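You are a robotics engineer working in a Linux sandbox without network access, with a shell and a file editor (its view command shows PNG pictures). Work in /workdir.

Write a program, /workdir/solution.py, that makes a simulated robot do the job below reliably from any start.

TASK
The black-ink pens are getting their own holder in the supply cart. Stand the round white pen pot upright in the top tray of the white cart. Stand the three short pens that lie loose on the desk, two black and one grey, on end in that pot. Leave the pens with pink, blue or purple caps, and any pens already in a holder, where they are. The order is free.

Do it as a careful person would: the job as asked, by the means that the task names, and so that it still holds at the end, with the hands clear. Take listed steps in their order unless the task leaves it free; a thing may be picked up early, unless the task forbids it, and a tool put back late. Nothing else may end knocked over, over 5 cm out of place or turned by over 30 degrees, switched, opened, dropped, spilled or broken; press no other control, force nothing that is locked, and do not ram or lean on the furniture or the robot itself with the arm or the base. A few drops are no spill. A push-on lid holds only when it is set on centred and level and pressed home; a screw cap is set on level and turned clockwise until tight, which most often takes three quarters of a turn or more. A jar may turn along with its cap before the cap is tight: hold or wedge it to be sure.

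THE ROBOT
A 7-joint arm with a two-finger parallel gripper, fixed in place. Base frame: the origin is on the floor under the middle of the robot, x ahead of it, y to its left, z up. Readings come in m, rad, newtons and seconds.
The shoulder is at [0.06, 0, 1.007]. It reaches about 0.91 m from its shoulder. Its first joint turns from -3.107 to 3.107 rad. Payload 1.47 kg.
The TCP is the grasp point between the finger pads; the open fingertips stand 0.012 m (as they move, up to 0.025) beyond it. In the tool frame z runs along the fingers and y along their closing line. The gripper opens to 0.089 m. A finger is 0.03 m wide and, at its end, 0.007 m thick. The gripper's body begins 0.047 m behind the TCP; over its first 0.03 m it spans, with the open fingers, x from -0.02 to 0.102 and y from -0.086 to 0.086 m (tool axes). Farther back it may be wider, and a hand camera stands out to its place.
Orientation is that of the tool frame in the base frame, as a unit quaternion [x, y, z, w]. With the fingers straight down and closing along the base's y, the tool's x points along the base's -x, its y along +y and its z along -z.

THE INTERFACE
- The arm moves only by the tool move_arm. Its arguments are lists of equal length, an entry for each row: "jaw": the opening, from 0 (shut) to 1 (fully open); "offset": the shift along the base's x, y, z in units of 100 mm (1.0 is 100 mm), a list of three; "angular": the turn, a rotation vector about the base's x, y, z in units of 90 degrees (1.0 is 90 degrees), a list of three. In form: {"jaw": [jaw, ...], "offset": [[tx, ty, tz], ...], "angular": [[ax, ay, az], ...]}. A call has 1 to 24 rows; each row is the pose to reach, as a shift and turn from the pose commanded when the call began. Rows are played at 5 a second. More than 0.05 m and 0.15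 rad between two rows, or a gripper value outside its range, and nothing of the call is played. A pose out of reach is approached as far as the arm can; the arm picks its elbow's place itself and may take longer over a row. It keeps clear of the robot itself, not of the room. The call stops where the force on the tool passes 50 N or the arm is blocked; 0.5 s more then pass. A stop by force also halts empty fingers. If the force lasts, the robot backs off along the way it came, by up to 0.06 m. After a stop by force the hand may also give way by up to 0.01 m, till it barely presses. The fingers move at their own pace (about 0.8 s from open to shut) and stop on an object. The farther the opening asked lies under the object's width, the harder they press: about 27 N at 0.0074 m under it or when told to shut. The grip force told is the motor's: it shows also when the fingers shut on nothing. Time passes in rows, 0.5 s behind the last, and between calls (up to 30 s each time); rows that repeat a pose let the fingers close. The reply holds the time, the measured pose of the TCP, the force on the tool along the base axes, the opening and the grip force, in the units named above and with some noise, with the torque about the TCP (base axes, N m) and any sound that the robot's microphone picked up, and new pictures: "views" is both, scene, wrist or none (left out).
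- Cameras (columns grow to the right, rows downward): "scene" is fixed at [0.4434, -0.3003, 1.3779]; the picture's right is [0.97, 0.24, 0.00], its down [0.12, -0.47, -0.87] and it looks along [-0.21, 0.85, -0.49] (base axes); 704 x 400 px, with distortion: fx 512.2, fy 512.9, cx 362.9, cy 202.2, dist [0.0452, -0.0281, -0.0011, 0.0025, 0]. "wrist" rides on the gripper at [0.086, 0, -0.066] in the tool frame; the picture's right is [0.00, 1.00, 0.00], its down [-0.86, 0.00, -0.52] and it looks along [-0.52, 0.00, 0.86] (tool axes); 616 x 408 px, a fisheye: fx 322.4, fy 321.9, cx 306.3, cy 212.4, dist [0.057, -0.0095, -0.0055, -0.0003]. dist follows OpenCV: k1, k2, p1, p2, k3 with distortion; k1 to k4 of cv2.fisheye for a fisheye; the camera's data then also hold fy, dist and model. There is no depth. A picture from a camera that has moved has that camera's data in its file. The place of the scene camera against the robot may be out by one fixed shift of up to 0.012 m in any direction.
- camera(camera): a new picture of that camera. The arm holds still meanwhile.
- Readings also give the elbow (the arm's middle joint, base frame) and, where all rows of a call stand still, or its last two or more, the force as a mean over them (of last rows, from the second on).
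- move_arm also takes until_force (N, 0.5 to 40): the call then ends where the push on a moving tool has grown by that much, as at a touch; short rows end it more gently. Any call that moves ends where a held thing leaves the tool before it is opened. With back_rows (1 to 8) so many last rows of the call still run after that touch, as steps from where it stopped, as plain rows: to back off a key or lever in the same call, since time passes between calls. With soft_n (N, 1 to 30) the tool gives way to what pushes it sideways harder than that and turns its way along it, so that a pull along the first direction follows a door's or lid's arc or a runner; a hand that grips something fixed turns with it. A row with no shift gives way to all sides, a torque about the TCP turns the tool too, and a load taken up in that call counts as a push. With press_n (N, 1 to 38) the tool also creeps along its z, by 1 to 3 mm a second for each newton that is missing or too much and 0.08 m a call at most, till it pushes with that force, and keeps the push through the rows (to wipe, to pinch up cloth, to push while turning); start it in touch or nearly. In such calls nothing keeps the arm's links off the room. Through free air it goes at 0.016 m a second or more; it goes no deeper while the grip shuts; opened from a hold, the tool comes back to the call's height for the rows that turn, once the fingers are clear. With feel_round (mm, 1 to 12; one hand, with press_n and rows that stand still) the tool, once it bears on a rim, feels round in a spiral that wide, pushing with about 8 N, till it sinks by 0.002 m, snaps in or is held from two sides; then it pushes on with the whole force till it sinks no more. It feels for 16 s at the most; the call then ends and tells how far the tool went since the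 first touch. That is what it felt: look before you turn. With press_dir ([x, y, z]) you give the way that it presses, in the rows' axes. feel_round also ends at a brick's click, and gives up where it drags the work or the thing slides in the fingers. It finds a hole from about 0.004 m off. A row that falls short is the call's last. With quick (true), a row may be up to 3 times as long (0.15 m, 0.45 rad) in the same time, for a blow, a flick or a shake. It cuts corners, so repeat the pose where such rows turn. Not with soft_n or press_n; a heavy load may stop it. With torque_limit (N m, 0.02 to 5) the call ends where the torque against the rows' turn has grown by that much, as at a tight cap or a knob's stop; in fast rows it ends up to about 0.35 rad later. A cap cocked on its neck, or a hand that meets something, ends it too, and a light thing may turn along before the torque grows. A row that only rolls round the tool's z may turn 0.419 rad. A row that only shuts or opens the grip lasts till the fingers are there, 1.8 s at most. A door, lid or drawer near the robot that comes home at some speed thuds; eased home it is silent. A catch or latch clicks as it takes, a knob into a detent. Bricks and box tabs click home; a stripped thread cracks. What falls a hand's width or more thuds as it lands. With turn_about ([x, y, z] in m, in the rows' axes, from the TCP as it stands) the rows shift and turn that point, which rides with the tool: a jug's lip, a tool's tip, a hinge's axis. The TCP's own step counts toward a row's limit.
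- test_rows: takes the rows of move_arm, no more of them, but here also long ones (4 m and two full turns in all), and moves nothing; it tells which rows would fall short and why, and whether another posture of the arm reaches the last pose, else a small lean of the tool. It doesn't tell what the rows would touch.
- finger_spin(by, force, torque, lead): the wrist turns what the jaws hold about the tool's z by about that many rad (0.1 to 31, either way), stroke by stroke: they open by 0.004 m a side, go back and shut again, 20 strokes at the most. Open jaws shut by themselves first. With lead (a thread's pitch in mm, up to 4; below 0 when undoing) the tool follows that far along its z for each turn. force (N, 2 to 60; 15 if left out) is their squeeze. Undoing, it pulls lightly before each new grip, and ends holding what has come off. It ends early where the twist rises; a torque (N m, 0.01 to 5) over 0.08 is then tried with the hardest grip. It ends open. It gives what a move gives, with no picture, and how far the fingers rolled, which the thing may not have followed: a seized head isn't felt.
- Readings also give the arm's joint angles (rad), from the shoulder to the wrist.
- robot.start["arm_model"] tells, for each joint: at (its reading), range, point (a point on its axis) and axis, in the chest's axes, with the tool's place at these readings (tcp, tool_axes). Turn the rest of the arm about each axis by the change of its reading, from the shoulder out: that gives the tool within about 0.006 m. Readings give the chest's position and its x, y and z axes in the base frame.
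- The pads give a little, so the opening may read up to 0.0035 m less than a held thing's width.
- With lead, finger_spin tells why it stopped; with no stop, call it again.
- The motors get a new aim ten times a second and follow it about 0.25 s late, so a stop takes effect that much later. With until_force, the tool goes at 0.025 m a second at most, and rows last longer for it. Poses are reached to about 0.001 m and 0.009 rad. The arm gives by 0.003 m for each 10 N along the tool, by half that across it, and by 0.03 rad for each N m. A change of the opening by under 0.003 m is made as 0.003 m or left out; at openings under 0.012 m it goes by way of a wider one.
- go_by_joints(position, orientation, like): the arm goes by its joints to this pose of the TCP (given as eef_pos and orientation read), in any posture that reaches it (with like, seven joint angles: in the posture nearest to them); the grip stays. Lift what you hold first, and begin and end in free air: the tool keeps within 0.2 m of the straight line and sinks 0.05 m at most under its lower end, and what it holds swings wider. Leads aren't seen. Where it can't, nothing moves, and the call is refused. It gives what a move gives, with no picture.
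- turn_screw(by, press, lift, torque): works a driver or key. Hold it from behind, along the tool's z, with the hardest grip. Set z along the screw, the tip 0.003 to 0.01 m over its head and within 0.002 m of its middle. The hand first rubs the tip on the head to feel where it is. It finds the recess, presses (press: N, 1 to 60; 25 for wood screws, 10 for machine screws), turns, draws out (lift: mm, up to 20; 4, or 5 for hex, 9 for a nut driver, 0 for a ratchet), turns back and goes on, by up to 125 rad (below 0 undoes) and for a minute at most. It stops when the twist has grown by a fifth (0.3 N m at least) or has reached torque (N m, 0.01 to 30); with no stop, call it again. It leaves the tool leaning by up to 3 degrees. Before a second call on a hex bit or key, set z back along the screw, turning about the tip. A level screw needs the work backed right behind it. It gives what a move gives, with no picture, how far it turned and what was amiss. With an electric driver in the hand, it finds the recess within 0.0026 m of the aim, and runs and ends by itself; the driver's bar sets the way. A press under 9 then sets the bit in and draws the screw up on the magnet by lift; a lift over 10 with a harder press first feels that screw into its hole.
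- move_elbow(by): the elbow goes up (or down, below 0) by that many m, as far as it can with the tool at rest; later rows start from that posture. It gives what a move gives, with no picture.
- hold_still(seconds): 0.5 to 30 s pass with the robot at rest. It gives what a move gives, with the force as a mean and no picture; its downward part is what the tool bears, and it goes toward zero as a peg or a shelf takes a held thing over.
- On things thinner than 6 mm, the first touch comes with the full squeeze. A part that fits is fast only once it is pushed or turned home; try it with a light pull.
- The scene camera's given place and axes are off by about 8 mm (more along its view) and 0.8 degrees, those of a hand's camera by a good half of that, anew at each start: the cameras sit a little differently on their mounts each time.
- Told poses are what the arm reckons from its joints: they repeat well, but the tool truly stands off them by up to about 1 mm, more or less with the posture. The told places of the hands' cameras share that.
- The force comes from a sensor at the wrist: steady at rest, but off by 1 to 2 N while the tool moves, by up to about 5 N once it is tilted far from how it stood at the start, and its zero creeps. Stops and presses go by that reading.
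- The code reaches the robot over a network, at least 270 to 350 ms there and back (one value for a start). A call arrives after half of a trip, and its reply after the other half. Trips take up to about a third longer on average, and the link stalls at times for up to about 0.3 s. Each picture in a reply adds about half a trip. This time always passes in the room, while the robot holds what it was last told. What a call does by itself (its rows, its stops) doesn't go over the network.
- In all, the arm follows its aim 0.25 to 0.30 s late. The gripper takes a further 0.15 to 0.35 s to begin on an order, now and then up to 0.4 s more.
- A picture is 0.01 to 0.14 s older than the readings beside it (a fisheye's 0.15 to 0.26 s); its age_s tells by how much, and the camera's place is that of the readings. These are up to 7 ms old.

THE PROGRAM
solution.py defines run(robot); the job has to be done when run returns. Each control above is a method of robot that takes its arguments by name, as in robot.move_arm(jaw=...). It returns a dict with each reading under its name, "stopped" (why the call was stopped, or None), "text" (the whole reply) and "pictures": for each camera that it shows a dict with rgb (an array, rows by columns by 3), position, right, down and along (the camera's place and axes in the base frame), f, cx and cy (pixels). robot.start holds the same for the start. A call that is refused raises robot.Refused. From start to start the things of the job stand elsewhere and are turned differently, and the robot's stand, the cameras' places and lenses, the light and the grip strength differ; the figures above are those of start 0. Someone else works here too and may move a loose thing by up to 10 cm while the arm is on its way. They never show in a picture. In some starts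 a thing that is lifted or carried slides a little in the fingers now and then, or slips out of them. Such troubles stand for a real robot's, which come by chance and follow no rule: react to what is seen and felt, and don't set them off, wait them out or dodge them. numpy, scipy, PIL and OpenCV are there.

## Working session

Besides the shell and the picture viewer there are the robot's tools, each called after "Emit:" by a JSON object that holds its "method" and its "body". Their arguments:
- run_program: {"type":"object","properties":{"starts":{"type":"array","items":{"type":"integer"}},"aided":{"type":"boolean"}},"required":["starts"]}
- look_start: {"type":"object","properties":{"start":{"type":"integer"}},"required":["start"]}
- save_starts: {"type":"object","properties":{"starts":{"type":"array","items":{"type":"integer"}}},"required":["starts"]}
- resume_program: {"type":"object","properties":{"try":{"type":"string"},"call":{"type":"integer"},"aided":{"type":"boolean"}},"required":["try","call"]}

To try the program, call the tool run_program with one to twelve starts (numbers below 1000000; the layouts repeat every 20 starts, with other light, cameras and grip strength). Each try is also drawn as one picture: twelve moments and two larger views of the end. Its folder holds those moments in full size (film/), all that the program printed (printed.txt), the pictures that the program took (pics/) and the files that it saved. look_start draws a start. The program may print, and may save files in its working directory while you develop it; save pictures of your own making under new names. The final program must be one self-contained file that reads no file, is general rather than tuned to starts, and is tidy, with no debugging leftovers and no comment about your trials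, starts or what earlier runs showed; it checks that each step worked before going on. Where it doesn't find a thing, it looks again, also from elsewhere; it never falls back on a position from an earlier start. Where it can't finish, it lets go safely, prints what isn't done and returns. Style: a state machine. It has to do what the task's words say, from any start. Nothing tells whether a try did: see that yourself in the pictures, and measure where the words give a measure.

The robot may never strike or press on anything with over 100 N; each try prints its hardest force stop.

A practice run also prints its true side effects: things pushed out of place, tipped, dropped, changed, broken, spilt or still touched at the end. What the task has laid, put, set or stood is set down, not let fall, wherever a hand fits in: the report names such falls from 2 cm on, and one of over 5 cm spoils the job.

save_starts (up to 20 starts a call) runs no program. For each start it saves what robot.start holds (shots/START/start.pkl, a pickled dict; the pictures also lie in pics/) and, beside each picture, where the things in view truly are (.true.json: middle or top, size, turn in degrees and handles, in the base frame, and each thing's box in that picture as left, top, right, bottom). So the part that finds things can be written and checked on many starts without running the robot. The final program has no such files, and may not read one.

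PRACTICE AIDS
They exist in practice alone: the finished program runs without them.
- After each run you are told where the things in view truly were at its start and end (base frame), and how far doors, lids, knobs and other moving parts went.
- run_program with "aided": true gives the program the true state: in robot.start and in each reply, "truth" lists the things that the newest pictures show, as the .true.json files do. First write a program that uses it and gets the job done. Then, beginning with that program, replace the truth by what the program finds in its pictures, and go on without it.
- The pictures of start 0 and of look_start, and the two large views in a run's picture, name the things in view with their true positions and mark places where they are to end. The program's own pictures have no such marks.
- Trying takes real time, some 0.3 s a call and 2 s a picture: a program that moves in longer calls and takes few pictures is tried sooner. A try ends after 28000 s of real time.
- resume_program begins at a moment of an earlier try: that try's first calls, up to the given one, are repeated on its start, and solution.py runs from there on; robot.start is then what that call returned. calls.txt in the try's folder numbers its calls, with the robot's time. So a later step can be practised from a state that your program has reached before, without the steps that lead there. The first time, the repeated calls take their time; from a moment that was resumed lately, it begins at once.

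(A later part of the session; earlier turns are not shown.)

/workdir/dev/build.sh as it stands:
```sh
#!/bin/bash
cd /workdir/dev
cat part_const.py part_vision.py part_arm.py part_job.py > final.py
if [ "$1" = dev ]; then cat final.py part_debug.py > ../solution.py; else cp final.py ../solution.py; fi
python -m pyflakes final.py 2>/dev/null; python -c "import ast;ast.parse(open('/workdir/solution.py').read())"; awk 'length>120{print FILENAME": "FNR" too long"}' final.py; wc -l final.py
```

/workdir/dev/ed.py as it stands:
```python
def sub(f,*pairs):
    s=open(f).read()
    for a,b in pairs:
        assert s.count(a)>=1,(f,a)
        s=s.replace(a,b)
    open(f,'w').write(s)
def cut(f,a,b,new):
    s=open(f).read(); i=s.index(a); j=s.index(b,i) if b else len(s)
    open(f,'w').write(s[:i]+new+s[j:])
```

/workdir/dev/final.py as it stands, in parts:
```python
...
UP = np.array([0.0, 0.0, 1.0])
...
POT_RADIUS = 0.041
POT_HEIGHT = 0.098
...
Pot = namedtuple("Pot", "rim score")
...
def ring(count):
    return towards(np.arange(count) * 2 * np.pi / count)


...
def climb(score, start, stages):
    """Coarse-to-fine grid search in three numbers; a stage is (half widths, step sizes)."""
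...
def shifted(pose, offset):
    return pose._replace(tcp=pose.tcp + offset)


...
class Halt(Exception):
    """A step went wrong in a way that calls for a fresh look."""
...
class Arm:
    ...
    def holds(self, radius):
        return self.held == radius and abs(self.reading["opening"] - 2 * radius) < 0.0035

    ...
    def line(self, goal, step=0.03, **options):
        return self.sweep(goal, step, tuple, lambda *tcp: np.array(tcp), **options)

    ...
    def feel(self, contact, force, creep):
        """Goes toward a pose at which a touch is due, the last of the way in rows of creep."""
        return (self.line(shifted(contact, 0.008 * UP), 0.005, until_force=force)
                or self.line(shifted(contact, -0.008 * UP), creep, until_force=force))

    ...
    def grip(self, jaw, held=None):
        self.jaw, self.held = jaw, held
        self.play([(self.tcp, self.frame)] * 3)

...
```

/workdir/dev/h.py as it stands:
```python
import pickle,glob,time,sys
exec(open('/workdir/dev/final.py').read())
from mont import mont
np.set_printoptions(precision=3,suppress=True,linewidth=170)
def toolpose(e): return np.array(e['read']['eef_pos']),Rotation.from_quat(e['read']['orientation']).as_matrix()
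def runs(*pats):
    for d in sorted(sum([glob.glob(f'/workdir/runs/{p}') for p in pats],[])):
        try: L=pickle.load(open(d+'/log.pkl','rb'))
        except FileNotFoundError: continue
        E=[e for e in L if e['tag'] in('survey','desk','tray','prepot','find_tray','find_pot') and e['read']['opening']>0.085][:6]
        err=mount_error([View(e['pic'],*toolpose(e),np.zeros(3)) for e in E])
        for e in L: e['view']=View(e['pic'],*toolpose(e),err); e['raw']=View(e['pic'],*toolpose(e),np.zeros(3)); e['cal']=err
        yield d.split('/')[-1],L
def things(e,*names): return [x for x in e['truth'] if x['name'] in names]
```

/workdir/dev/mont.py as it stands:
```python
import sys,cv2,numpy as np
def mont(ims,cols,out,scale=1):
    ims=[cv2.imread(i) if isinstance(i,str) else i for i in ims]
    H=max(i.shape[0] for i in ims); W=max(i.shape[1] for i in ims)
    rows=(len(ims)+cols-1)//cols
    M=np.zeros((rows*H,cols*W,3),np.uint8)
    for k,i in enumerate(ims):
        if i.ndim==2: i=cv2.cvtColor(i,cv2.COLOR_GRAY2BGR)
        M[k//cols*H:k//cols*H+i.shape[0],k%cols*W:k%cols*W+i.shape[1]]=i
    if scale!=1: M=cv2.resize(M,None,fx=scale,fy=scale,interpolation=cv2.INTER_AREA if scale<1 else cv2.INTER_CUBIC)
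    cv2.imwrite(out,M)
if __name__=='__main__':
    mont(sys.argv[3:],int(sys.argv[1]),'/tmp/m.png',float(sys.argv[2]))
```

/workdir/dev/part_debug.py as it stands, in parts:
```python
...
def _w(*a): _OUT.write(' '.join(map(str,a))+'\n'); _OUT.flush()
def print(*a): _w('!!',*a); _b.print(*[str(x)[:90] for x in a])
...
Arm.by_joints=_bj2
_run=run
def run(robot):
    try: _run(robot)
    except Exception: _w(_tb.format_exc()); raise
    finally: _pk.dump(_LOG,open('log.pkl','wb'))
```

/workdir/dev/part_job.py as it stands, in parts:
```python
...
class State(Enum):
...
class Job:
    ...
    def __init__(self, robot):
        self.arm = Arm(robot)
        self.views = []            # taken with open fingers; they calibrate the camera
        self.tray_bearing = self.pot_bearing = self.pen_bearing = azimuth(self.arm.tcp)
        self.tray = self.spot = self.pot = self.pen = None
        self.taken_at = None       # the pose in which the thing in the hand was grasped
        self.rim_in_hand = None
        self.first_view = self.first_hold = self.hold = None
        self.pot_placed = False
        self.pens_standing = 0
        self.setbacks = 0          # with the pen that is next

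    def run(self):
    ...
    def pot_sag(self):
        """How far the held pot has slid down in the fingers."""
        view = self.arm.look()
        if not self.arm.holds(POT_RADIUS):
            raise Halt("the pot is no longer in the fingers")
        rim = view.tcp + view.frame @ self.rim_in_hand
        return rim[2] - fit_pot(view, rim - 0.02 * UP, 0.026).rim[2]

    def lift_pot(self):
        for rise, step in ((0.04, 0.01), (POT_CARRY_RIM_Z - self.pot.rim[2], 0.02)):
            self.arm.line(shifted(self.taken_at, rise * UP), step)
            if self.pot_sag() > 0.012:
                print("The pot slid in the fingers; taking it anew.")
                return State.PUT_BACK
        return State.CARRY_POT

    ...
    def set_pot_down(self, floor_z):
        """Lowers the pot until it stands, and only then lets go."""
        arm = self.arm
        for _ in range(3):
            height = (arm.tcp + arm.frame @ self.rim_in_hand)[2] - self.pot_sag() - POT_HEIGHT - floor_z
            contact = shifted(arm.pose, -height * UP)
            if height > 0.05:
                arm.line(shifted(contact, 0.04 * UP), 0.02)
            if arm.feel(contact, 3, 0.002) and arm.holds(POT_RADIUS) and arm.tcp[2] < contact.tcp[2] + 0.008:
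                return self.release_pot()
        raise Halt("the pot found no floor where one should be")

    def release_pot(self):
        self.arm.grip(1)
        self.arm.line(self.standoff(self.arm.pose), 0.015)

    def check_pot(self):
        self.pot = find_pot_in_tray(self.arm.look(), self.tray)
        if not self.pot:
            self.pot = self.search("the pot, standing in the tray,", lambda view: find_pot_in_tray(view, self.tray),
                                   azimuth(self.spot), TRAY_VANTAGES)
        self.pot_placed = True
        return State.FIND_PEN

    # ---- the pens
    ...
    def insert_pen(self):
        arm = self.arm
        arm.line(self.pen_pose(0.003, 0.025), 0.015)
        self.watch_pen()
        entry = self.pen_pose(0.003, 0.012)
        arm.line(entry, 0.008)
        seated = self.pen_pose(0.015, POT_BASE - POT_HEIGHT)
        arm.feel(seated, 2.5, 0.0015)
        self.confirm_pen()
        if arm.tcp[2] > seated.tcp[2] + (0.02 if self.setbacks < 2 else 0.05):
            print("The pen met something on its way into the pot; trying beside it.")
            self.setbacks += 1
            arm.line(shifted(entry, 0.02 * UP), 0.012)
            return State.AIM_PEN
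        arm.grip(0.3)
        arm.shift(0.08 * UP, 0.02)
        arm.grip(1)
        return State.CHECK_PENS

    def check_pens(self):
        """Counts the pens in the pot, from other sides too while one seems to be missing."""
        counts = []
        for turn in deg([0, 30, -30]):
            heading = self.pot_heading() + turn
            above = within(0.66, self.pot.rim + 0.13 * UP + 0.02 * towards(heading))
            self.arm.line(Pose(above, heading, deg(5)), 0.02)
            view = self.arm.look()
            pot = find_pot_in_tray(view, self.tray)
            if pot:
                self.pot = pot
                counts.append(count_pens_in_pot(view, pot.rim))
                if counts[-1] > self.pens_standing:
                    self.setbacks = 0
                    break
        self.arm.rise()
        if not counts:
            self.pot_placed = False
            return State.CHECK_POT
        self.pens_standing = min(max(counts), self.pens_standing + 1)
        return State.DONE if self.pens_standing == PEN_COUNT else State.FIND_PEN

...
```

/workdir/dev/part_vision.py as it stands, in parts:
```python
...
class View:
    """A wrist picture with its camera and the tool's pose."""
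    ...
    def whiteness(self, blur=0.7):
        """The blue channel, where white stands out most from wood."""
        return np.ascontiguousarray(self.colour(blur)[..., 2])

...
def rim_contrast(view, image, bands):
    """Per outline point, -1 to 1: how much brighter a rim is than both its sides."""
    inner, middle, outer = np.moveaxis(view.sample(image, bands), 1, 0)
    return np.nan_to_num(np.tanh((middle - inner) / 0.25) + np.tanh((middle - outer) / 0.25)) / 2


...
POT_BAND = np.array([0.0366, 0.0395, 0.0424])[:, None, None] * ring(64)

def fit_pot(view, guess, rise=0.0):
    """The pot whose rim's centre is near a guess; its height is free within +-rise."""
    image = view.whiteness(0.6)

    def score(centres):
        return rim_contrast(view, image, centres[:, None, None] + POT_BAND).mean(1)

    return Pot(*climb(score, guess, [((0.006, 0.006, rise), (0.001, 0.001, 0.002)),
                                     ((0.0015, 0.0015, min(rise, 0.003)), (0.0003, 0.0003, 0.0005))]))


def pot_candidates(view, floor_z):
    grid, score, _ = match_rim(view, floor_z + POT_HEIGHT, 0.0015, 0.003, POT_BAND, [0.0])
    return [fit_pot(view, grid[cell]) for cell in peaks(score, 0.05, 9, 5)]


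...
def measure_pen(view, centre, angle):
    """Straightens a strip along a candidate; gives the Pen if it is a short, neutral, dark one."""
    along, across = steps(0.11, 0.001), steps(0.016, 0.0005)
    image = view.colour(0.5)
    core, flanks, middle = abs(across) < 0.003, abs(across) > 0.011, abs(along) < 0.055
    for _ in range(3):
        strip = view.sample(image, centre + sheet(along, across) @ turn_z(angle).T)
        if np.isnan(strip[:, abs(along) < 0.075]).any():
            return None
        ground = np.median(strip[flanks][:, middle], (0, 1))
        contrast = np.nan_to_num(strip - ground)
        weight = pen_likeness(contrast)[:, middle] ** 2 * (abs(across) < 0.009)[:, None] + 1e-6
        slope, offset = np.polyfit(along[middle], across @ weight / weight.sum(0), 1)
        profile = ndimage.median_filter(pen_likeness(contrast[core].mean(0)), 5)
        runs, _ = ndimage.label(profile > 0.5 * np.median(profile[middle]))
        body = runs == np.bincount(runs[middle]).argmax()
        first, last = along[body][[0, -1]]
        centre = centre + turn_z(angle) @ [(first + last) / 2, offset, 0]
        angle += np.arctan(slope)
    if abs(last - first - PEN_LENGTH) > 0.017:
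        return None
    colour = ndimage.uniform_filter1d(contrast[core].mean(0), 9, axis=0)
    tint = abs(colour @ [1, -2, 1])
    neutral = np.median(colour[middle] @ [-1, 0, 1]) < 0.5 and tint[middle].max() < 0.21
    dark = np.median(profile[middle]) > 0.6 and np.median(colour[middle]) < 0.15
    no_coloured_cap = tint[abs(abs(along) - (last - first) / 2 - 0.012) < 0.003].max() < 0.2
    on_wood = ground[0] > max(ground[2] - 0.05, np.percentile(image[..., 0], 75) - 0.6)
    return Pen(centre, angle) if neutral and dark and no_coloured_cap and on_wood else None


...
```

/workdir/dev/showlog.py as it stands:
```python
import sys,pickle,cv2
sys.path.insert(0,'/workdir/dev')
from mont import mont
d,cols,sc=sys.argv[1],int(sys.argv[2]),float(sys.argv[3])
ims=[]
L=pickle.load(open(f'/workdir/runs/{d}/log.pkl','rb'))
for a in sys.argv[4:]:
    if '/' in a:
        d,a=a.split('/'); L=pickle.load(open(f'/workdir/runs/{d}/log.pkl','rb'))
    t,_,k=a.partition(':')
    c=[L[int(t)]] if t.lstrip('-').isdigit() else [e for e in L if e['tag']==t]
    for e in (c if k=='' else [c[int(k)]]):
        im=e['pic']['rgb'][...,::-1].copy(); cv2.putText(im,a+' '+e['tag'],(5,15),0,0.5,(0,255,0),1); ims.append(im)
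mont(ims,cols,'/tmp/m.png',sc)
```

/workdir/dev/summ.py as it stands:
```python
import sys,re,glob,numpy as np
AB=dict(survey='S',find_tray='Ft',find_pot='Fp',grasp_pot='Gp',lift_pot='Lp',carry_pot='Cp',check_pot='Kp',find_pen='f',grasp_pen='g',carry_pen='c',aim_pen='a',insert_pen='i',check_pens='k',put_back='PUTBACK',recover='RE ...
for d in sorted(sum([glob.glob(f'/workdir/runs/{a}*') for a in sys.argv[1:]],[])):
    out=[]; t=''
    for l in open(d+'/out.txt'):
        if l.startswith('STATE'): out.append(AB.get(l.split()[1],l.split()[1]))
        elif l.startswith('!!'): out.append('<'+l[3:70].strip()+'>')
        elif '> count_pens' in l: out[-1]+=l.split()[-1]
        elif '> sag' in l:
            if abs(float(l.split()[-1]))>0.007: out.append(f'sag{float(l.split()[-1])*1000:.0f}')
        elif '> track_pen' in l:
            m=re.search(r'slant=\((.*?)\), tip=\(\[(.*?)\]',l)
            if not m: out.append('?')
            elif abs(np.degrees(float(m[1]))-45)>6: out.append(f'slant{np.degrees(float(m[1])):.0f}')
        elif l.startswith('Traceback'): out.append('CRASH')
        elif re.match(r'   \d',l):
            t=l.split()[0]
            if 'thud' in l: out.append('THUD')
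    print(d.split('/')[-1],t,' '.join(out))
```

```bash
cd /workdir/dev && cat > e1.py <<'EOF'
from ed import *
cut('part_vision.py','def fit_pot(view, guess, rise=0.0):','def pot_candidates', '''def fit_pot(view, guess):
    """The pot whose rim's centre is near a guess, and at its height."""
    image = view.whiteness(0.6)
    return Pot(*climb(lambda centres: rim_contrast(view, image, centres[:, None, None] + POT_BAND).mean(1), guess,
                      [((0.006, 0.006, 0), [0.001] * 3), ((0.0015, 0.0015, 0), [0.0003] * 3)]))


def rim_drop(view, rim):
    """How far under its place the held pot's rim shows. A rim that is out of the picture has not sunk."""
    image = view.whiteness(0.6)
    facing = POT_BAND[:, ring(64) @ view.frame[:, 0] > -0.4]
    seen, score = climb(lambda centres: rim_contrast(view, image, centres[:, None, None] + facing).mean(1),
                        rim - 0.02 * UP, [((0.002, 0.002, 0.026), [0.001] * 3)])
    return rim[2] - seen[2] if score > 0.33 else 0.0


''')
sub('part_job.py',
('''        rim = view.tcp + view.frame @ self.rim_in_hand
        return rim[2] - fit_pot(view, rim - 0.02 * UP, 0.026).rim[2]
''','''        return rim_drop(view, view.tcp + view.frame @ self.rim_in_hand)
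'''))
cut('part_job.py','        for _ in range(3):\n            height','        raise Halt("the pot found no floor','''        height = (arm.tcp + arm.frame @ self.rim_in_hand)[2] - POT_HEIGHT - floor_z
        contact = shifted(arm.pose, -height * UP)
        if height > 0.06:
            arm.line(shifted(contact, 0.055 * UP), 0.02)
        for _ in range(4):  # a pot that has slid touches early; a second touch there confirms it
            before = arm.tcp[2]
            if not (arm.feel(contact, 3, 0.002) and arm.holds(POT_RADIUS)):
                break
            if arm.tcp[2] < contact.tcp[2] + 0.008 or arm.tcp[2] > before - 0.003:
                return self.release_pot()
''')
sub('part_debug.py',('''_run=run
def run(robot):
''','''_run=run
def run(robot):
    _g=robot.go_by_joints
    def g(**k):
        try: return _g(**k)
        except robot.Refused as e: _w('!! refusal:',e); raise
    robot.go_by_joints=g
'''))
EOF
cat ed.py; python e1.py && ./build.sh dev && sed -n '/def set_pot_down/,/def release_pot/p' part_job.py; cat > t13.py <<'EOF'
from h import *
import pickle
D=pickle.load(open('/tmp/sag.pkl','rb'))
R=np.array([(np.degrees(tilt),(nom[2]-rim[2])*1000,rim_drop(View(pic,tcp,fr,err),nom)*1000) for name,pic,tcp,fr,err,tilt,nom,rim in D])
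print(R[abs(R[:,1]-R[:,2])>5.5]); print(R[R[:,1]>15])
EOF
python t13.py
```

```text
def sub(f,*pairs):
    s=open(f).read()
    for a,b in pairs:
        assert s.count(a)>=1,(f,a)
        s=s.replace(a,b)
    open(f,'w').write(s)
def cut(f,a,b,new):
    s=open(f).read(); i=s.index(a); j=s.index(b,i) if b else len(s)
    open(f,'w').write(s[:i]+new+s[j:])
992 final.py
    def set_pot_down(self, floor_z):
        """Lowers the pot until it stands, and only then lets go."""
        arm = self.arm
        height = (arm.tcp + arm.frame @ self.rim_in_hand)[2] - POT_HEIGHT - floor_z
        contact = shifted(arm.pose, -height * UP)
        if height > 0.06:
            arm.line(shifted(contact, 0.055 * UP), 0.02)
        for _ in range(4):  # a pot that has slid touches early; a second touch there confirms it
            before = arm.tcp[2]
            if not (arm.feel(contact, 3, 0.002) and arm.holds(POT_RADIUS)):
                break
            if arm.tcp[2] < contact.tcp[2] + 0.008 or arm.tcp[2] > before - 0.003:
                return self.release_pot()
        raise Halt("the pot found no floor where one should be")

    def release_pot(self):
[[37.778 29.161 36.   ]
 [37.964 29.182 37.   ]
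 [28.056 31.141 37.   ]
 [-0.343  6.146  0.   ]
 [-0.353  5.853  0.   ]
 [-0.197  5.541  0.   ]]
[[37.778 29.161 36.   ]
 [37.778 28.761 30.   ]
 [37.964 29.182 37.   ]
 [27.799 31.064 36.   ]
 [27.799 29.764 34.   ]
 [28.056 31.141 37.   ]
 [19.882 20.535 21.   ]
 [19.882 20.535 21.   ]
 [27.948 23.493 28.   ]
 [27.948 23.393 28.   ]
 [11.861 29.405 29.   ]]
```

```bash
cd /workdir/dev && cat > e1.py <<'EOF'
from ed import *
sub('part_job.py',
('''        self.pens_standing = 0
        self.setbacks = 0          # with the pen that is next
''','''        self.pens_released = 0     # over the pot
        self.pens_standing = 0     # seen in it
        self.setbacks = 0          # with the thing that is next
'''),
('''            if self.pot_sag() > 0.012:
                print("The pot slid in the fingers; taking it anew.")
''','''            if self.pot_sag() > 0.012 and self.setbacks < 4:
                print("The pot slid in the fingers; taking it anew.")
                self.setbacks += 1
'''),
('''        self.pot_placed = True
        return State.FIND_PEN
''','''        self.pot_placed, self.setbacks = True, 0
        return State.FIND_PEN
'''),
('''        arm.grip(0.3)
''','''        arm.grip(0.3)
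        self.pens_released += 1
'''),
('''                if counts[-1] > self.pens_standing:
''','''                if counts[-1] >= self.pens_released:
'''),
('''min(max(counts), self.pens_standing + 1)''','''min(max(counts), self.pens_released)'''),
)
EOF
python e1.py && ./build.sh dev
```

```text
995 final.py
```

Emit:
{"method": "run_program", "body": {"starts": [38,39,25,26,27,28,29,31,32,33,34,35], "aided": true}}

```text
start 38: the program ran to its end; ended at 286 s after 112 calls; force stops 0; side effects: none; picture: runs/010_start38/film.png
truly, at the start (base frame, m): pen pot middle [0.67, 0.179, 0.809], turned 12.0 degrees; cart top tray top [0.389, 0.46, 0.692], turned -45.0 degrees; drawing pen middle [0.539, -0.027, 0.766], turned -45.0 degrees; drawing pen middle [0.617, -0.062, 0.766], turned -45.0 degrees; fineliner middle [0.664, -0.113, 0.765], turned -45.0 degrees; brush pen cap middle [0.51, 0.328, 0.855], turned -30.0 degrees; brush pen cap middle [0.499, 0.339, 0.855], turned -95.0 degrees; brush pen cap middle [0.489, 0.349, 0.855], turned -40.0 degrees; brush pen cap middle [0.531, 0.328, 0.855], turned 35.0 degrees; brush pen cap middle [0.52, 0.339, 0.855], turned -68.0 degrees; brush pen cap middle [0.479, 0.359, 0.855], turned -95.0 degrees; brush pen cap middle [0.51, 0.349, 0.855], turned 40.0 degrees; brush pen cap middle [0.541, 0.338, 0.855], turned -174.0 degrees; brush pen cap middle [0.465, 0.373, 0.855], turned -40.0 degrees; brush pen cap middle [0.503, 0.363, 0.855], turned -117.0 degrees; brush pen cap middle [0.489, 0.37, 0.855], turned -115.0 degrees
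truly, at the end (base frame, m): pen pot middle [0.352, 0.499, 0.741], turned 54.0 degrees; cart top tray top [0.389, 0.46, 0.692], turned -45.0 degrees; drawing pen middle [0.368, 0.504, 0.764], turned 106.0 degrees; drawing pen middle [0.363, 0.493, 0.763], turned 99.0 degrees; fineliner middle [0.364, 0.48, 0.767], turned 54.0 degrees; brush pen cap middle [0.434, 0.425, 0.855], turned -103.0 degrees; brush pen cap middle [0.444, 0.435, 0.855], turned -102.0 degrees; brush pen cap middle [0.454, 0.446, 0.855], turned -129.0 degrees; brush pen cap middle [0.434, 0.404, 0.855], turned -120.0 degrees; brush pen cap middle [0.468, 0.459, 0.855], turned -149.0 degrees; brush pen cap middle [0.447, 0.418, 0.855], turned -27.0 degrees; brush pen cap middle [0.458, 0.428, 0.855], turned -45.0 degrees; brush pen cap middle [0.478, 0.469, 0.855], turned -170.0 degrees; brush pen cap middle [0.468, 0.439, 0.855], turned -170.0 degrees; brush pen cap middle [0.478, 0.449, 0.855], turned 39.0 degrees; brush pen cap middle [0.444, 0.394, 0.855], turned -150.0 degrees
The pot stands in the top tray with the three pens in it.

start 39: the program ran to its end; ended at 307 s after 124 calls; force stops 0; side effects: none; picture: runs/010_start39/film.png
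truly, at the start (base frame, m): pen pot middle [0.508, 0.237, 0.809], turned 87.0 degrees; cart top tray top [0.05, 0.6, 0.692], turned 0.0 degrees; drawing pen middle [0.5, 0.362, 0.766], turned 0.0 degrees; drawing pen middle [0.58, 0.392, 0.766], turned 0.0 degrees; fineliner middle [0.65, 0.389, 0.765], turned 0.0 degrees
truly, at the end (base frame, m): pen pot middle [-0.02, 0.6, 0.741], turned 157.0 degrees; drawing pen middle [-0.008, 0.599, 0.763], turned 122.0 degrees; drawing pen middle [-0.01, 0.611, 0.764], turned 137.0 degrees; fineliner middle [-0.001, 0.588, 0.766], turned 92.0 degrees; brush pen cap middle [0.106, 0.607, 0.855], turned -58.0 degrees; brush pen cap middle [0.106, 0.622, 0.855], turned -57.0 degrees; brush pen cap middle [0.106, 0.636, 0.855], turned -84.0 degrees; brush pen cap middle [0.106, 0.655, 0.855], turned -104.0 degrees; brush pen cap middle [0.121, 0.593, 0.855], turned -75.0 degrees; brush pen cap middle [0.121, 0.612, 0.855], turned 18.0 degrees; brush pen cap middle [0.121, 0.626, 0.855], turned 0.0 degrees; brush pen cap middle [0.106, 0.67, 0.855], turned -125.0 degrees; brush pen cap middle [0.121, 0.641, 0.855], turned -125.0 degrees; brush pen cap middle [0.121, 0.655, 0.855], turned 84.0 degrees; brush pen cap middle [0.106, 0.684, 0.855], turned -96.0 degrees; brush pen cap middle [0.136, 0.593, 0.855], turned -105.0 degrees
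The pot stands in the top tray with the three pens in it.

start 25: the program ran to its end; ended at 292 s after 112 calls; force stops 0; side effects: none; picture: runs/010_start25/film.png
truly, at the start (base frame, m): pen pot middle [0.588, 0.635, 0.809], turned -178.0 degrees; cart top tray top [0.05, 0.65, 0.692], turned 0.0 degrees; drawing pen middle [0.5, 0.412, 0.766], turned 0.0 degrees; drawing pen middle [0.58, 0.442, 0.766], turned 0.0 degrees; fineliner middle [0.65, 0.439, 0.765], turned 0.0 degrees
truly, at the end (base frame, m): pen pot middle [-0.024, 0.649, 0.741], turned -131.0 degrees; drawing pen middle [-0.007, 0.657, 0.767], turned 120.0 degrees; drawing pen middle [-0.013, 0.667, 0.768], turned 115.0 degrees; fineliner middle [-0.004, 0.644, 0.765], turned 87.0 degrees; brush pen cap middle [0.106, 0.657, 0.855], turned -58.0 degrees; brush pen cap middle [0.106, 0.672, 0.855], turned -57.0 degrees; brush pen cap middle [0.121, 0.643, 0.855], turned -75.0 degrees; brush pen cap middle [0.106, 0.686, 0.855], turned -84.0 degrees; brush pen cap middle [0.121, 0.662, 0.855], turned 18.0 degrees; brush pen cap middle [0.121, 0.676, 0.855], turned 0.0 degrees; brush pen cap middle [0.136, 0.643, 0.855], turned -105.0 degrees; brush pen cap middle [0.106, 0.705, 0.855], turned -104.0 degrees; brush pen cap middle [0.121, 0.691, 0.855], turned -125.0 degrees; brush pen cap middle [0.141, 0.657, 0.855], turned -9.0 degrees; brush pen cap middle [0.136, 0.672, 0.855], turned -37.0 degrees; brush pen cap middle [0.106, 0.72, 0.855], turned -125.0 degrees
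The pot stands in the top tray with the three pens in it.

start 26: the program ran to its end; ended at 304 s after 124 calls; force stops 0; side effects: none; picture: runs/010_start26/film.png
truly, at the start (base frame, m): pen pot middle [0.558, 0.646, 0.809], turned -113.0 degrees; cart top tray top [0.0, 0.6, 0.692], turned 0.0 degrees; drawing pen middle [0.45, 0.362, 0.766], turned 0.0 degrees; drawing pen middle [0.53, 0.392, 0.766], turned 0.0 degrees; fineliner middle [0.6, 0.389, 0.765], turned 0.0 degrees
truly, at the end (base frame, m): pen pot middle [-0.071, 0.602, 0.741], turned -63.0 degrees; cart top tray top [0.0, 0.6, 0.692], turned 0.0 degrees; drawing pen middle [-0.059, 0.604, 0.763], turned 123.0 degrees; drawing pen middle [-0.061, 0.616, 0.764], turned 143.0 degrees; fineliner middle [-0.05, 0.594, 0.766], turned 98.0 degrees; brush pen cap middle [0.056, 0.607, 0.855], turned -58.0 degrees; brush pen cap middle [0.056, 0.622, 0.855], turned -57.0 degrees; brush pen cap middle [0.056, 0.636, 0.855], turned -84.0 degrees; brush pen cap middle [0.071, 0.593, 0.855], turned -75.0 degrees; brush pen cap middle [0.071, 0.612, 0.855], turned 18.0 degrees; brush pen cap middle [0.056, 0.655, 0.855], turned -104.0 degrees; brush pen cap middle [0.071, 0.626, 0.855], turned 0.0 degrees; brush pen cap middle [0.056, 0.67, 0.855], turned -125.0 degrees; brush pen cap middle [0.071, 0.641, 0.855], turned -125.0 degrees; brush pen cap middle [0.086, 0.593, 0.855], turned -105.0 degrees; brush pen cap middle [0.071, 0.655, 0.855], turned 84.0 degrees
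The pot stands in the top tray with the three pens in it.

start 27: the program ran to its end; ended at 141 s after 54 calls; force stops 0; side effects: pen pot tipped; picture: runs/010_start27/film.png
truly, at the start (base frame, m): pen pot middle [0.448, 0.66, 0.809], turned 68.0 degrees; cart top tray top [0.0, 0.65, 0.692], turned 0.0 degrees; drawing pen middle [0.45, 0.412, 0.766], turned 0.0 degrees; drawing pen middle [0.53, 0.442, 0.766], turned 0.0 degrees; fineliner middle [0.6, 0.439, 0.765], turned 0.0 degrees
truly, at the end (base frame, m): pen pot middle [0.891, -0.787, 0.041], turned 90.0 degrees; cart top tray top [0.0, 0.65, 0.692], turned 0.0 degrees; drawing pen middle [0.45, 0.412, 0.766], turned 0.0 degrees; drawing pen middle [0.53, 0.442, 0.766], turned 0.0 degrees; fineliner middle [0.6, 0.439, 0.765], turned 0.0 degrees
LIFT_POT: stopped in row 5: the held thing left the tool; the commanded pose is now the me
Not finished: the pot, standing upright, was not found.
The pot does not stand in the tray.
3 of the 3 pens do not stand in the pot.

start 28: the program ran to its end; ended at 280 s after 112 calls; force stops 0; side effects: none; picture: runs/010_start28/film.png
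truly, at the start (base frame, m): pen pot middle [0.427, 0.611, 0.809], turned 98.0 degrees; cart top tray top [0.0, 0.65, 0.692], turned 0.0 degrees; drawing pen middle [0.45, 0.412, 0.766], turned 0.0 degrees; drawing pen middle [0.53, 0.442, 0.766], turned 0.0 degrees; fineliner middle [0.6, 0.439, 0.765], turned 0.0 degrees; brush pen cap middle [0.178, 0.643, 0.855], turned 15.0 degrees; brush pen cap middle [0.164, 0.643, 0.855], turned -50.0 degrees; brush pen cap middle [0.149, 0.643, 0.855], turned 5.0 degrees; brush pen cap middle [0.193, 0.657, 0.855], turned 80.0 degrees; brush pen cap middle [0.135, 0.643, 0.855], turned -50.0 degrees; brush pen cap middle [0.178, 0.657, 0.855], turned -23.0 degrees; brush pen cap middle [0.164, 0.657, 0.855], turned 85.0 degrees; brush pen cap middle [0.115, 0.643, 0.855], turned 5.0 degrees; drawing pen cap middle [0.45, 0.468, 0.766], turned 0.0 degrees; brush pen cap middle [0.193, 0.672, 0.855], turned -129.0 degrees; brush pen cap middle [0.135, 0.657, 0.855], turned -70.0 degrees
truly, at the end (base frame, m): pen pot middle [-0.071, 0.646, 0.741], turned 141.0 degrees; cart top tray top [0.0, 0.65, 0.692], turned 0.0 degrees; drawing pen middle [-0.062, 0.658, 0.764], turned 145.0 degrees; drawing pen middle [-0.059, 0.647, 0.763], turned 118.0 degrees; fineliner middle [-0.049, 0.638, 0.767], turned 105.0 degrees; brush pen cap middle [0.056, 0.657, 0.855], turned -58.0 degrees; brush pen cap middle [0.071, 0.643, 0.855], turned -75.0 degrees; brush pen cap middle [0.056, 0.672, 0.855], turned -57.0 degrees; brush pen cap middle [0.071, 0.662, 0.855], turned 18.0 degrees; brush pen cap middle [0.056, 0.686, 0.855], turned -84.0 degrees; brush pen cap middle [0.086, 0.643, 0.855], turned -105.0 degrees; brush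 pen cap middle [0.071, 0.676, 0.855], turned 0.0 degrees; brush pen cap middle [0.056, 0.705, 0.855], turned -104.0 degrees; brush pen cap middle [0.071, 0.691, 0.855], turned -125.0 degrees; brush pen cap middle [0.091, 0.657, 0.855], turned -9.0 degrees; brush pen cap middle [0.086, 0.672, 0.855], turned -37.0 degrees
The pot stands in the top tray with the three pens in it.

start 29: the program ran to its end; ended at 287 s after 112 calls; force stops 0; side effects: none; picture: runs/010_start29/film.png
truly, at the start (base frame, m): pen pot middle [0.57, 0.526, 0.809], turned 66.0 degrees; cart top tray top [0.0, 0.55, 0.692], turned 0.0 degrees; drawing pen middle [0.45, 0.312, 0.766], turned 0.0 degrees; drawing pen middle [0.53, 0.342, 0.766], turned 0.0 degrees; fineliner middle [0.6, 0.339, 0.765], turned 0.0 degrees; brush pen cap middle [0.193, 0.557, 0.855], turned 80.0 degrees; brush pen cap middle [0.178, 0.543, 0.855], turned 15.0 degrees; brush pen cap middle [0.193, 0.572, 0.855], turned -129.0 degrees; brush pen cap middle [0.178, 0.557, 0.855], turned -23.0 degrees; brush pen cap middle [0.164, 0.543, 0.855], turned -50.0 degrees; brush pen cap middle [0.193, 0.586, 0.855], turned 39.0 degrees; brush pen cap middle [0.164, 0.557, 0.855], turned 85.0 degrees; brush pen cap middle [0.178, 0.576, 0.855], turned -160.0 degrees; brush pen cap middle [0.149, 0.543, 0.855], turned 5.0 degrees; brush pen cap middle [0.164, 0.572, 0.855], turned 5.0 degrees; brush pen cap middle [0.193, 0.6, 0.855], turned -111.0 degrees
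truly, at the end (base frame, m): pen pot middle [-0.054, 0.562, 0.741], turned 121.0 degrees; cart top tray top [0.0, 0.55, 0.692], turned 0.0 degrees; drawing pen middle [-0.043, 0.565, 0.763], turned 120.0 degrees; drawing pen middle [-0.046, 0.577, 0.765], turned 133.0 degrees; fineliner middle [-0.033, 0.555, 0.766], turned 105.0 degrees; brush pen cap middle [0.056, 0.557, 0.855], turned -58.0 degrees; brush pen cap middle [0.056, 0.572, 0.855], turned -57.0 degrees; brush pen cap middle [0.056, 0.586, 0.855], turned -84.0 degrees; brush pen cap middle [0.056, 0.605, 0.855], turned -104.0 degrees; brush pen cap middle [0.071, 0.562, 0.855], turned 18.0 degrees; brush pen cap middle [0.071, 0.543, 0.855], turned -75.0 degrees; brush pen cap middle [0.056, 0.62, 0.855], turned -125.0 degrees; brush pen cap middle [0.071, 0.576, 0.855], turned 0.0 degrees; brush pen cap middle [0.071, 0.591, 0.855], turned -125.0 degrees; brush pen cap middle [0.056, 0.634, 0.855], turned -96.0 degrees; brush pen cap middle [0.071, 0.605, 0.855], turned 84.0 degrees
The pot stands in the top tray with the three pens in it.

start 31: the program ran to its end; ended at 295 s after 117 calls; force stops 0; side effects: none; picture: runs/010_start31/film.png
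truly, at the start (base frame, m): pen pot middle [0.572, 0.635, 0.809], turned -142.0 degrees; cart top tray top [0.05, 0.65, 0.692], turned 0.0 degrees; drawing pen middle [0.5, 0.412, 0.766], turned 0.0 degrees; drawing pen middle [0.58, 0.442, 0.766], turned 0.0 degrees; fineliner middle [0.65, 0.439, 0.765], turned 0.0 degrees
truly, at the end (base frame, m): pen pot middle [-0.025, 0.647, 0.741], turned -103.0 degrees; cart top tray top [0.05, 0.65, 0.692], turned 0.0 degrees; drawing pen middle [-0.015, 0.654, 0.763], turned 122.0 degrees; drawing pen middle [-0.015, 0.667, 0.768], turned 122.0 degrees; fineliner middle [-0.013, 0.643, 0.761], turned 65.0 degrees; brush pen cap middle [0.106, 0.657, 0.855], turned -58.0 degrees; brush pen cap middle [0.106, 0.672, 0.855], turned -57.0 degrees; brush pen cap middle [0.121, 0.643, 0.855], turned -75.0 degrees; brush pen cap middle [0.106, 0.686, 0.855], turned -84.0 degrees; brush pen cap middle [0.121, 0.662, 0.855], turned 18.0 degrees; brush pen cap middle [0.121, 0.676, 0.855], turned 0.0 degrees; brush pen cap middle [0.136, 0.643, 0.855], turned -105.0 degrees; brush pen cap middle [0.106, 0.705, 0.855], turned -104.0 degrees; brush pen cap middle [0.121, 0.691, 0.855], turned -125.0 degrees; brush pen cap middle [0.141, 0.657, 0.855], turned -9.0 degrees; brush pen cap middle [0.136, 0.672, 0.855], turned -37.0 degrees
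CARRY_POT: stopped in row 21: the held thing left the tool; the commanded pose is now the 
The pot stands in the top tray with the three pens in it.

start 32: the program ran to its end; ended at 276 s after 112 calls; force stops 0; side effects: none; picture: runs/010_start32/film.png
truly, at the start (base frame, m): pen pot middle [0.481, 0.608, 0.809], turned -34.0 degrees; cart top tray top [0.05, 0.65, 0.692], turned 0.0 degrees; drawing pen middle [0.5, 0.412, 0.766], turned 0.0 degrees; drawing pen middle [0.58, 0.442, 0.766], turned 0.0 degrees; fineliner middle [0.65, 0.439, 0.765], turned 0.0 degrees; drawing pen cap middle [0.5, 0.468, 0.766], turned 0.0 degrees; drawing pen cap middle [0.58, 0.498, 0.766], turned 0.0 degrees; fineliner cap middle [0.65, 0.493, 0.766], turned 0.0 degrees; brush pen cap middle [0.228, 0.643, 0.855], turned 15.0 degrees; brush pen cap middle [0.243, 0.657, 0.855], turned 80.0 degrees; brush pen cap middle [0.214, 0.643, 0.855], turned -50.0 degrees; brush pen cap middle [0.228, 0.657, 0.855], turned -23.0 degrees; brush pen cap middle [0.199, 0.643, 0.855], turned 5.0 degrees; brush pen cap middle [0.243, 0.672, 0.855], turned -129.0 degrees; brush pen cap middle [0.214, 0.657, 0.855], turned 85.0 degrees; brush pen cap middle [0.185, 0.643, 0.855], turned -50.0 degrees
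truly, at the end (base frame, m): pen pot middle [-0.019, 0.646, 0.741], turned 20.0 degrees; drawing pen middle [-0.008, 0.65, 0.763], turned 121.0 degrees; drawing pen middle [-0.007, 0.663, 0.767], turned 116.0 degrees; fineliner middle [-0.005, 0.639, 0.762], turned 72.0 degrees; brush pen cap middle [0.106, 0.657, 0.855], turned -58.0 degrees; brush pen cap middle [0.106, 0.672, 0.855], turned -57.0 degrees; brush pen cap middle [0.121, 0.643, 0.855], turned -75.0 degrees; brush pen cap middle [0.106, 0.686, 0.855], turned -84.0 degrees; brush pen cap middle [0.121, 0.662, 0.855], turned 18.0 degrees; brush pen cap middle [0.121, 0.676, 0.855], turned 0.0 degrees; brush pen cap middle [0.136, 0.643, 0.855], turned -105.0 degrees; brush pen cap middle [0.106, 0.705, 0.855], turned -104.0 degrees; brush pen cap middle [0.121, 0.691, 0.855], turned -125.0 degrees; brush pen cap middle [0.141, 0.657, 0.855], turned -9.0 degrees; brush pen cap middle [0.136, 0.672, 0.855], turned -37.0 degrees; brush pen cap middle [0.106, 0.72, 0.855], turned -125.0 degrees
The pot stands in the top tray with the three pens in it.

start 33: the program ran to its end; ended at 294 s after 114 calls; force stops 0; side effects: none; picture: runs/010_start33/film.png
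truly, at the start (base frame, m): pen pot middle [0.707, 0.161, 0.809], turned -99.0 degrees; cart top tray top [0.354, 0.424, 0.692], turned -45.0 degrees; drawing pen middle [0.503, -0.062, 0.766], turned -45.0 degrees; drawing pen middle [0.581, -0.098, 0.766], turned -45.0 degrees; fineliner middle [0.629, -0.149, 0.765], turned -45.0 degrees; brush pen cap middle [0.398, 0.369, 0.855], turned -120.0 degrees; brush pen cap middle [0.398, 0.39, 0.855], turned -103.0 degrees; brush pen cap middle [0.412, 0.383, 0.855], turned -27.0 degrees; brush pen cap middle [0.409, 0.359, 0.855], turned -150.0 degrees; brush pen cap middle [0.409, 0.4, 0.855], turned -102.0 degrees; brush pen cap middle [0.423, 0.365, 0.855], turned -54.0 degrees; brush pen cap middle [0.422, 0.393, 0.855], turned -45.0 degrees; brush pen cap middle [0.419, 0.348, 0.855], turned -80.0 degrees; brush pen cap middle [0.429, 0.379, 0.855], turned -82.0 degrees; brush pen cap middle [0.419, 0.41, 0.855], turned -129.0 degrees; brush pen cap middle [0.433, 0.355, 0.855], turned 155.0 degrees
truly, at the end (base frame, m): pen pot middle [0.307, 0.473, 0.741], turned -51.0 degrees; cart top tray top [0.354, 0.424, 0.692], turned -45.0 degrees; drawing pen middle [0.322, 0.476, 0.764], turned 106.0 degrees; drawing pen middle [0.318, 0.453, 0.769], turned 84.0 degrees; fineliner middle [0.317, 0.465, 0.761], turned 80.0 degrees; brush pen cap middle [0.398, 0.39, 0.855], turned -103.0 degrees; brush pen cap middle [0.409, 0.4, 0.855], turned -102.0 degrees; brush pen cap middle [0.419, 0.41, 0.855], turned -129.0 degrees; brush pen cap middle [0.432, 0.424, 0.855], turned -149.0 degrees; brush pen cap middle [0.398, 0.369, 0.855], turned -120.0 degrees; brush pen cap middle [0.412, 0.383, 0.855], turned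 -27.0 degrees; brush pen cap middle [0.422, 0.393, 0.855], turned -45.0 degrees; brush pen cap middle [0.443, 0.434, 0.855], turned -170.0 degrees; brush pen cap middle [0.433, 0.403, 0.855], turned -170.0 degrees; brush pen cap middle [0.443, 0.413, 0.855], turned 39.0 degrees; brush pen cap middle [0.453, 0.444, 0.855], turned -141.0 degrees
The pot stands in the top tray with the three pens in it.

start 34: the program ran to its end; ended at 291 s after 114 calls; force stops 0; side effects: none; picture: runs/010_start34/film.png
truly, at the start (base frame, m): pen pot middle [0.785, 0.074, 0.809], turned 135.0 degrees; cart top tray top [0.353, 0.424, 0.692], turned -45.0 degrees; drawing pen middle [0.503, -0.062, 0.766], turned -45.0 degrees; drawing pen middle [0.581, -0.097, 0.766], turned -45.0 degrees; fineliner middle [0.629, -0.149, 0.765], turned -45.0 degrees; brush pen cap middle [0.398, 0.369, 0.855], turned -120.0 degrees; brush pen cap middle [0.409, 0.359, 0.855], turned -150.0 degrees; brush pen cap middle [0.398, 0.39, 0.855], turned -103.0 degrees; brush pen cap middle [0.419, 0.348, 0.855], turned -80.0 degrees; brush pen cap middle [0.412, 0.383, 0.855], turned -27.0 degrees; brush pen cap middle [0.423, 0.365, 0.855], turned -54.0 degrees; brush pen cap middle [0.408, 0.4, 0.855], turned -102.0 degrees; brush pen cap middle [0.429, 0.338, 0.855], turned -40.0 degrees; brush pen cap middle [0.433, 0.355, 0.855], turned 155.0 degrees; brush pen cap middle [0.429, 0.379, 0.855], turned -82.0 degrees; brush pen cap middle [0.422, 0.393, 0.855], turned -45.0 degrees
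truly, at the end (base frame, m): pen pot middle [0.304, 0.476, 0.741], turned -169.0 degrees; drawing pen middle [0.323, 0.471, 0.768], turned 91.0 degrees; drawing pen middle [0.324, 0.485, 0.768], turned 84.0 degrees; fineliner middle [0.311, 0.463, 0.762], turned 36.0 degrees; brush pen cap middle [0.398, 0.39, 0.855], turned -103.0 degrees; brush pen cap middle [0.408, 0.4, 0.855], turned -102.0 degrees; brush pen cap middle [0.419, 0.41, 0.855], turned -129.0 degrees; brush pen cap middle [0.432, 0.424, 0.855], turned -149.0 degrees; brush pen cap middle [0.398, 0.369, 0.855], turned -120.0 degrees; brush pen cap middle [0.412, 0.383, 0.855], turned -27.0 degrees; brush pen cap middle [0.422, 0.393, 0.855], turned -45.0 degrees; brush pen cap middle [0.442, 0.434, 0.855], turned -170.0 degrees; brush pen cap middle [0.432, 0.403, 0.855], turned -170.0 degrees; brush pen cap middle [0.453, 0.444, 0.855], turned -141.0 degrees; brush pen cap middle [0.443, 0.413, 0.855], turned 39.0 degrees; brush pen cap middle [0.409, 0.359, 0.855], turned -150.0 degrees
The pot stands in the top tray with the three pens in it.

start 35: the program ran to its end; ended at 288 s after 112 calls; force stops 0; side effects: none; picture: runs/010_start35/film.png
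truly, at the start (base frame, m): pen pot middle [0.561, 0.595, 0.809], turned 160.0 degrees; cart top tray top [0.0, 0.65, 0.692], turned 0.0 degrees; drawing pen middle [0.45, 0.412, 0.766], turned 0.0 degrees; drawing pen middle [0.53, 0.442, 0.766], turned 0.0 degrees; fineliner middle [0.6, 0.439, 0.765], turned 0.0 degrees
truly, at the end (base frame, m): pen pot middle [-0.067, 0.647, 0.741], turned -149.0 degrees; drawing pen middle [-0.057, 0.655, 0.763], turned 125.0 degrees; drawing pen middle [-0.061, 0.666, 0.766], turned 122.0 degrees; fineliner middle [-0.046, 0.645, 0.766], turned 99.0 degrees; brush pen cap middle [0.056, 0.657, 0.855], turned -58.0 degrees; brush pen cap middle [0.071, 0.643, 0.855], turned -75.0 degrees; brush pen cap middle [0.056, 0.672, 0.855], turned -57.0 degrees; brush pen cap middle [0.071, 0.662, 0.855], turned 18.0 degrees; brush pen cap middle [0.056, 0.686, 0.855], turned -84.0 degrees; brush pen cap middle [0.086, 0.643, 0.855], turned -105.0 degrees; brush pen cap middle [0.071, 0.676, 0.855], turned 0.0 degrees; brush pen cap middle [0.056, 0.705, 0.855], turned -104.0 degrees; brush pen cap middle [0.071, 0.691, 0.855], turned -125.0 degrees; brush pen cap middle [0.091, 0.657, 0.855], turned -9.0 degrees; brush pen cap middle [0.086, 0.672, 0.855], turned -37.0 degrees; brush pen cap middle [0.1, 0.643, 0.855], turned -35.0 degrees
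The pot stands in the top tray with the three pens in it.
```

```bash
cd /workdir/dev; python summ.py 010 | sed 's/<The pot stands.*//' | cut -c1-330; grep -A22 'STATE lift_pot' ../runs/010_start27/out.txt | cut -c1-230; grep -A14 'STATE carry_pot' ../runs/010_start31/out.txt | cut -c1-230; python showlog.py 010_start27 3 0.7 lift_pot recover find_pot:1 find_pot:2
```

```text
010_start25 291.6 S Ft Fp Gp Lp Cp Kp f g c a i k1 f g c a i k2 f g c a i k4 
010_start26 303.8 S Ft Fp Gp Lp Cp Kp f g c a i k1 f g c a i k2 f g c a i k3 
010_start27 140.5 S Ft Fp Gp Lp <LIFT_POT: stopped in row 5: the held thing left the tool; the comma> RECOVER THUD Fp <Not finished: the pot, standing upright, was not found.> <The pot does not stand in the tray.> <3 of the 3 pens do not stand in the pot.>
010_start28 280.1 S Ft Fp Gp Lp Cp Kp f g c a i k1 f g c a i k2 f g c a slant39 i slant38 k3 
010_start29 287.1 S Ft Fp Gp Lp Cp Kp f g c a i k1 f g c a i k2 f g c a i k3 
010_start31 295.0 S Ft Ft Fp Gp Lp Cp THUD <CARRY_POT: stopped in row 21: the held thing left the tool; the com> RECOVER Fp Kp f g c a i k1 f g c a slant38 i slant37 k3 f g c a i k3 
010_start32 275.9 S Ft Fp Gp Lp Cp Kp f g c a i k1 f g c a i k2 f g c a ? i slant36 k3 
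010_start33 293.8 S Ft Fp Gp Lp Cp Kp f g c a i k1 f g c a i k2 f g c a i k3 
010_start34 291.3 S Ft Fp Gp Lp Cp Kp f g c a i k1 f g c a i k2 f g c a i k3 
010_start35 287.5 S Ft Fp Gp Lp Cp Kp f g c a i k1 f g c a i k2 f g c a i k3 
010_start38 285.3 S Ft Fp Gp Lp Cp Kp f g c a i k1 f g c a i k2 f g c a i k3 
010_start39 307.3 S Ft Ft Fp Gp Lp Cp Kp f g c a i k1 f g c a i k2 f g c a i k3 
STATE lift_pot
   78.0 [0.4461 0.6602 0.8675] [59. 20.] F [0.1, -0.1, -0.8] op 0.0815 [ 1.03  0.92  0.02  1.07 -0.02  0.8   0.01]  
   79.2 [0.4461 0.6601 0.8673] [59. 20.] F [0.3, 0.0, -0.9] op 0.0815 [ 1.03  0.92  0.02  1.07 -0.02  0.8   0.01]  
      see 13 pen pot [0.447, 0.661, 0.847] 68.0 0 tool [-5.8  0.4 19.5]
    > sag 0.0
   81.5 [0.4456 0.6592 0.952 ] [60. 20.] F [0.2, -0.3, 0.1] op 0.0 [ 1.02  0.86  0.03  0.93 -0.03  1.    0.01] stopped in row 5: the held thing left the tool; the commanded pose is  
!! LIFT_POT: stopped in row 5: the held thing left the tool; the commanded pose is now the measured one
STATE recover
   82.6 [0.4457 0.6592 0.952 ] [60. 20.] F [0.2, 0.1, 0.1] op 0.0 [ 1.02  0.86  0.03  0.93 -0.02  1.    0.01]  thud, thud
   84.7 [0.4457 0.6592 0.952 ] [60. 20.] F [0.0, 0.1, 0.4] op 0.01 [ 1.02  0.86  0.03  0.93 -0.02  1.    0.01]  
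   87.2 [0.3627 0.5173 1.05  ] [60. 20.] F [-0.1, -0.1, -0.1] op 0.01 [ 0.99  0.14  0.06  1.75 -0.01  0.9   0.  ]  
   89.5 [0.3628 0.5176 1.05  ] [60. 20.] F [0.0, -0.1, 0.6] op 0.0887 [ 0.99  0.14  0.06  1.74 -0.01  0.9   0.  ]  
STATE find_pot
   91.2 [0.3626 0.5176 1.1002] [60. 42.] F [0.2, -0.1, -0.2] op 0.0887 [ 0.98 -0.06  0.06  2.06  0.02  0.42 -0.02]  
   92.3 [0.3627 0.5177 1.1004] [60. 42.] F [-0.1, -0.1, 0.0] op 0.0887 [ 0.98 -0.06  0.06  2.06  0.02  0.41 -0.02]  
    > find_pot_on_desk 15 None
    > find_pot_in_tray 15 None
   95.6 [0.5523 0.3418 1.1   ] [35. 42.] F [-0.1, -0.1, 0.3] op 0.0887 [ 0.73 -0.06 -0.12  2.06 -0.01  0.42  0.  ]  
   97.5 [0.5531 0.3407 1.1   ] [35. 42.] F [0.1, 0.1, 0.3] op 0.0887 [ 0.73 -0.06 -0.13  2.06 -0.    0.42 -0.  ]  
    > find_pot_on_desk 16 None
    > find_pot_in_tray 16 None
   100.9 [0.1173 0.5976 1.0999] [85. 42.] F [-0.3, -0.1, 0.1] op 0.0887 [ 1.4  -0.06  0.08  2.05 -0.    0.42  0.  ]  
   102.8 [0.116  0.5975 1.0999] [84. 42.] F [0.0, 0.0, 0.1] op 0.0887 [ 1.4  -0.06  0.08  2.05 -0.    0.42  0.01]  
STATE carry_pot
   68.6 [-0.0176  0.6515  1.0008] [97. 32.] F [0.7, 0.0, -0.5] op 0.036 [ 1.4   0.27  0.31  1.84 -0.15  0.49  0.1 ] stopped in row 21: the held thing left the tool; the commanded pose is thud
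!! CARRY_POT: stopped in row 21: the held thing left the tool; the commanded pose is now the measured one
STATE recover
   69.7 [-0.0176  0.6514  1.0007] [97. 32.] F [0.8, -0.2, -0.6] op 0.0 [ 1.4   0.27  0.31  1.84 -0.15  0.49  0.1 ]  
   71.8 [-0.0175  0.6514  1.0007] [97. 32.] F [0.8, -0.4, -0.6] op 0.01 [ 1.4   0.27  0.31  1.84 -0.15  0.49  0.1 ]  
   73.5 [-0.0108  0.5958  1.05  ] [97. 32.] F [1.0, -0.7, -0.7] op 0.01 [ 1.34  0.04  0.35  1.99 -0.01  0.56  0.  ]  
   76.0 [-0.0107  0.5958  1.0499] [97. 32.] F [0.8, -0.6, -0.6] op 0.0888 [ 1.34  0.04  0.35  1.99 -0.01  0.56  0.  ]  
STATE find_pot
   77.5 [-0.0102  0.5957  1.0995] [97. 42.] F [1.4, -0.2, -0.8] op 0.0888 [ 1.61 -0.06  0.08  2.06  0.    0.42 -0.  ]  
   78.5 [-0.0106  0.5956  1.1   ] [97. 42.] F [1.1, -0.5, -0.4] op 0.0888 [ 1.61 -0.06  0.08  2.06  0.    0.42 -0.  ]  
    > find_pot_on_desk 13 None
    > find_pot_in_tray 13 Pot(rim=([-0.0259,  0.6507,  0.79  ]), score=(0.6781948))
STATE check_pot
   80.4 [-0.0106  0.5956  1.1   ] [97. 42.] F [1.1, -0.3, -0.5] op 0.0888 [ 1.61 -0.06  0.08  2.06  0.    0.42 -0.  ]  
```

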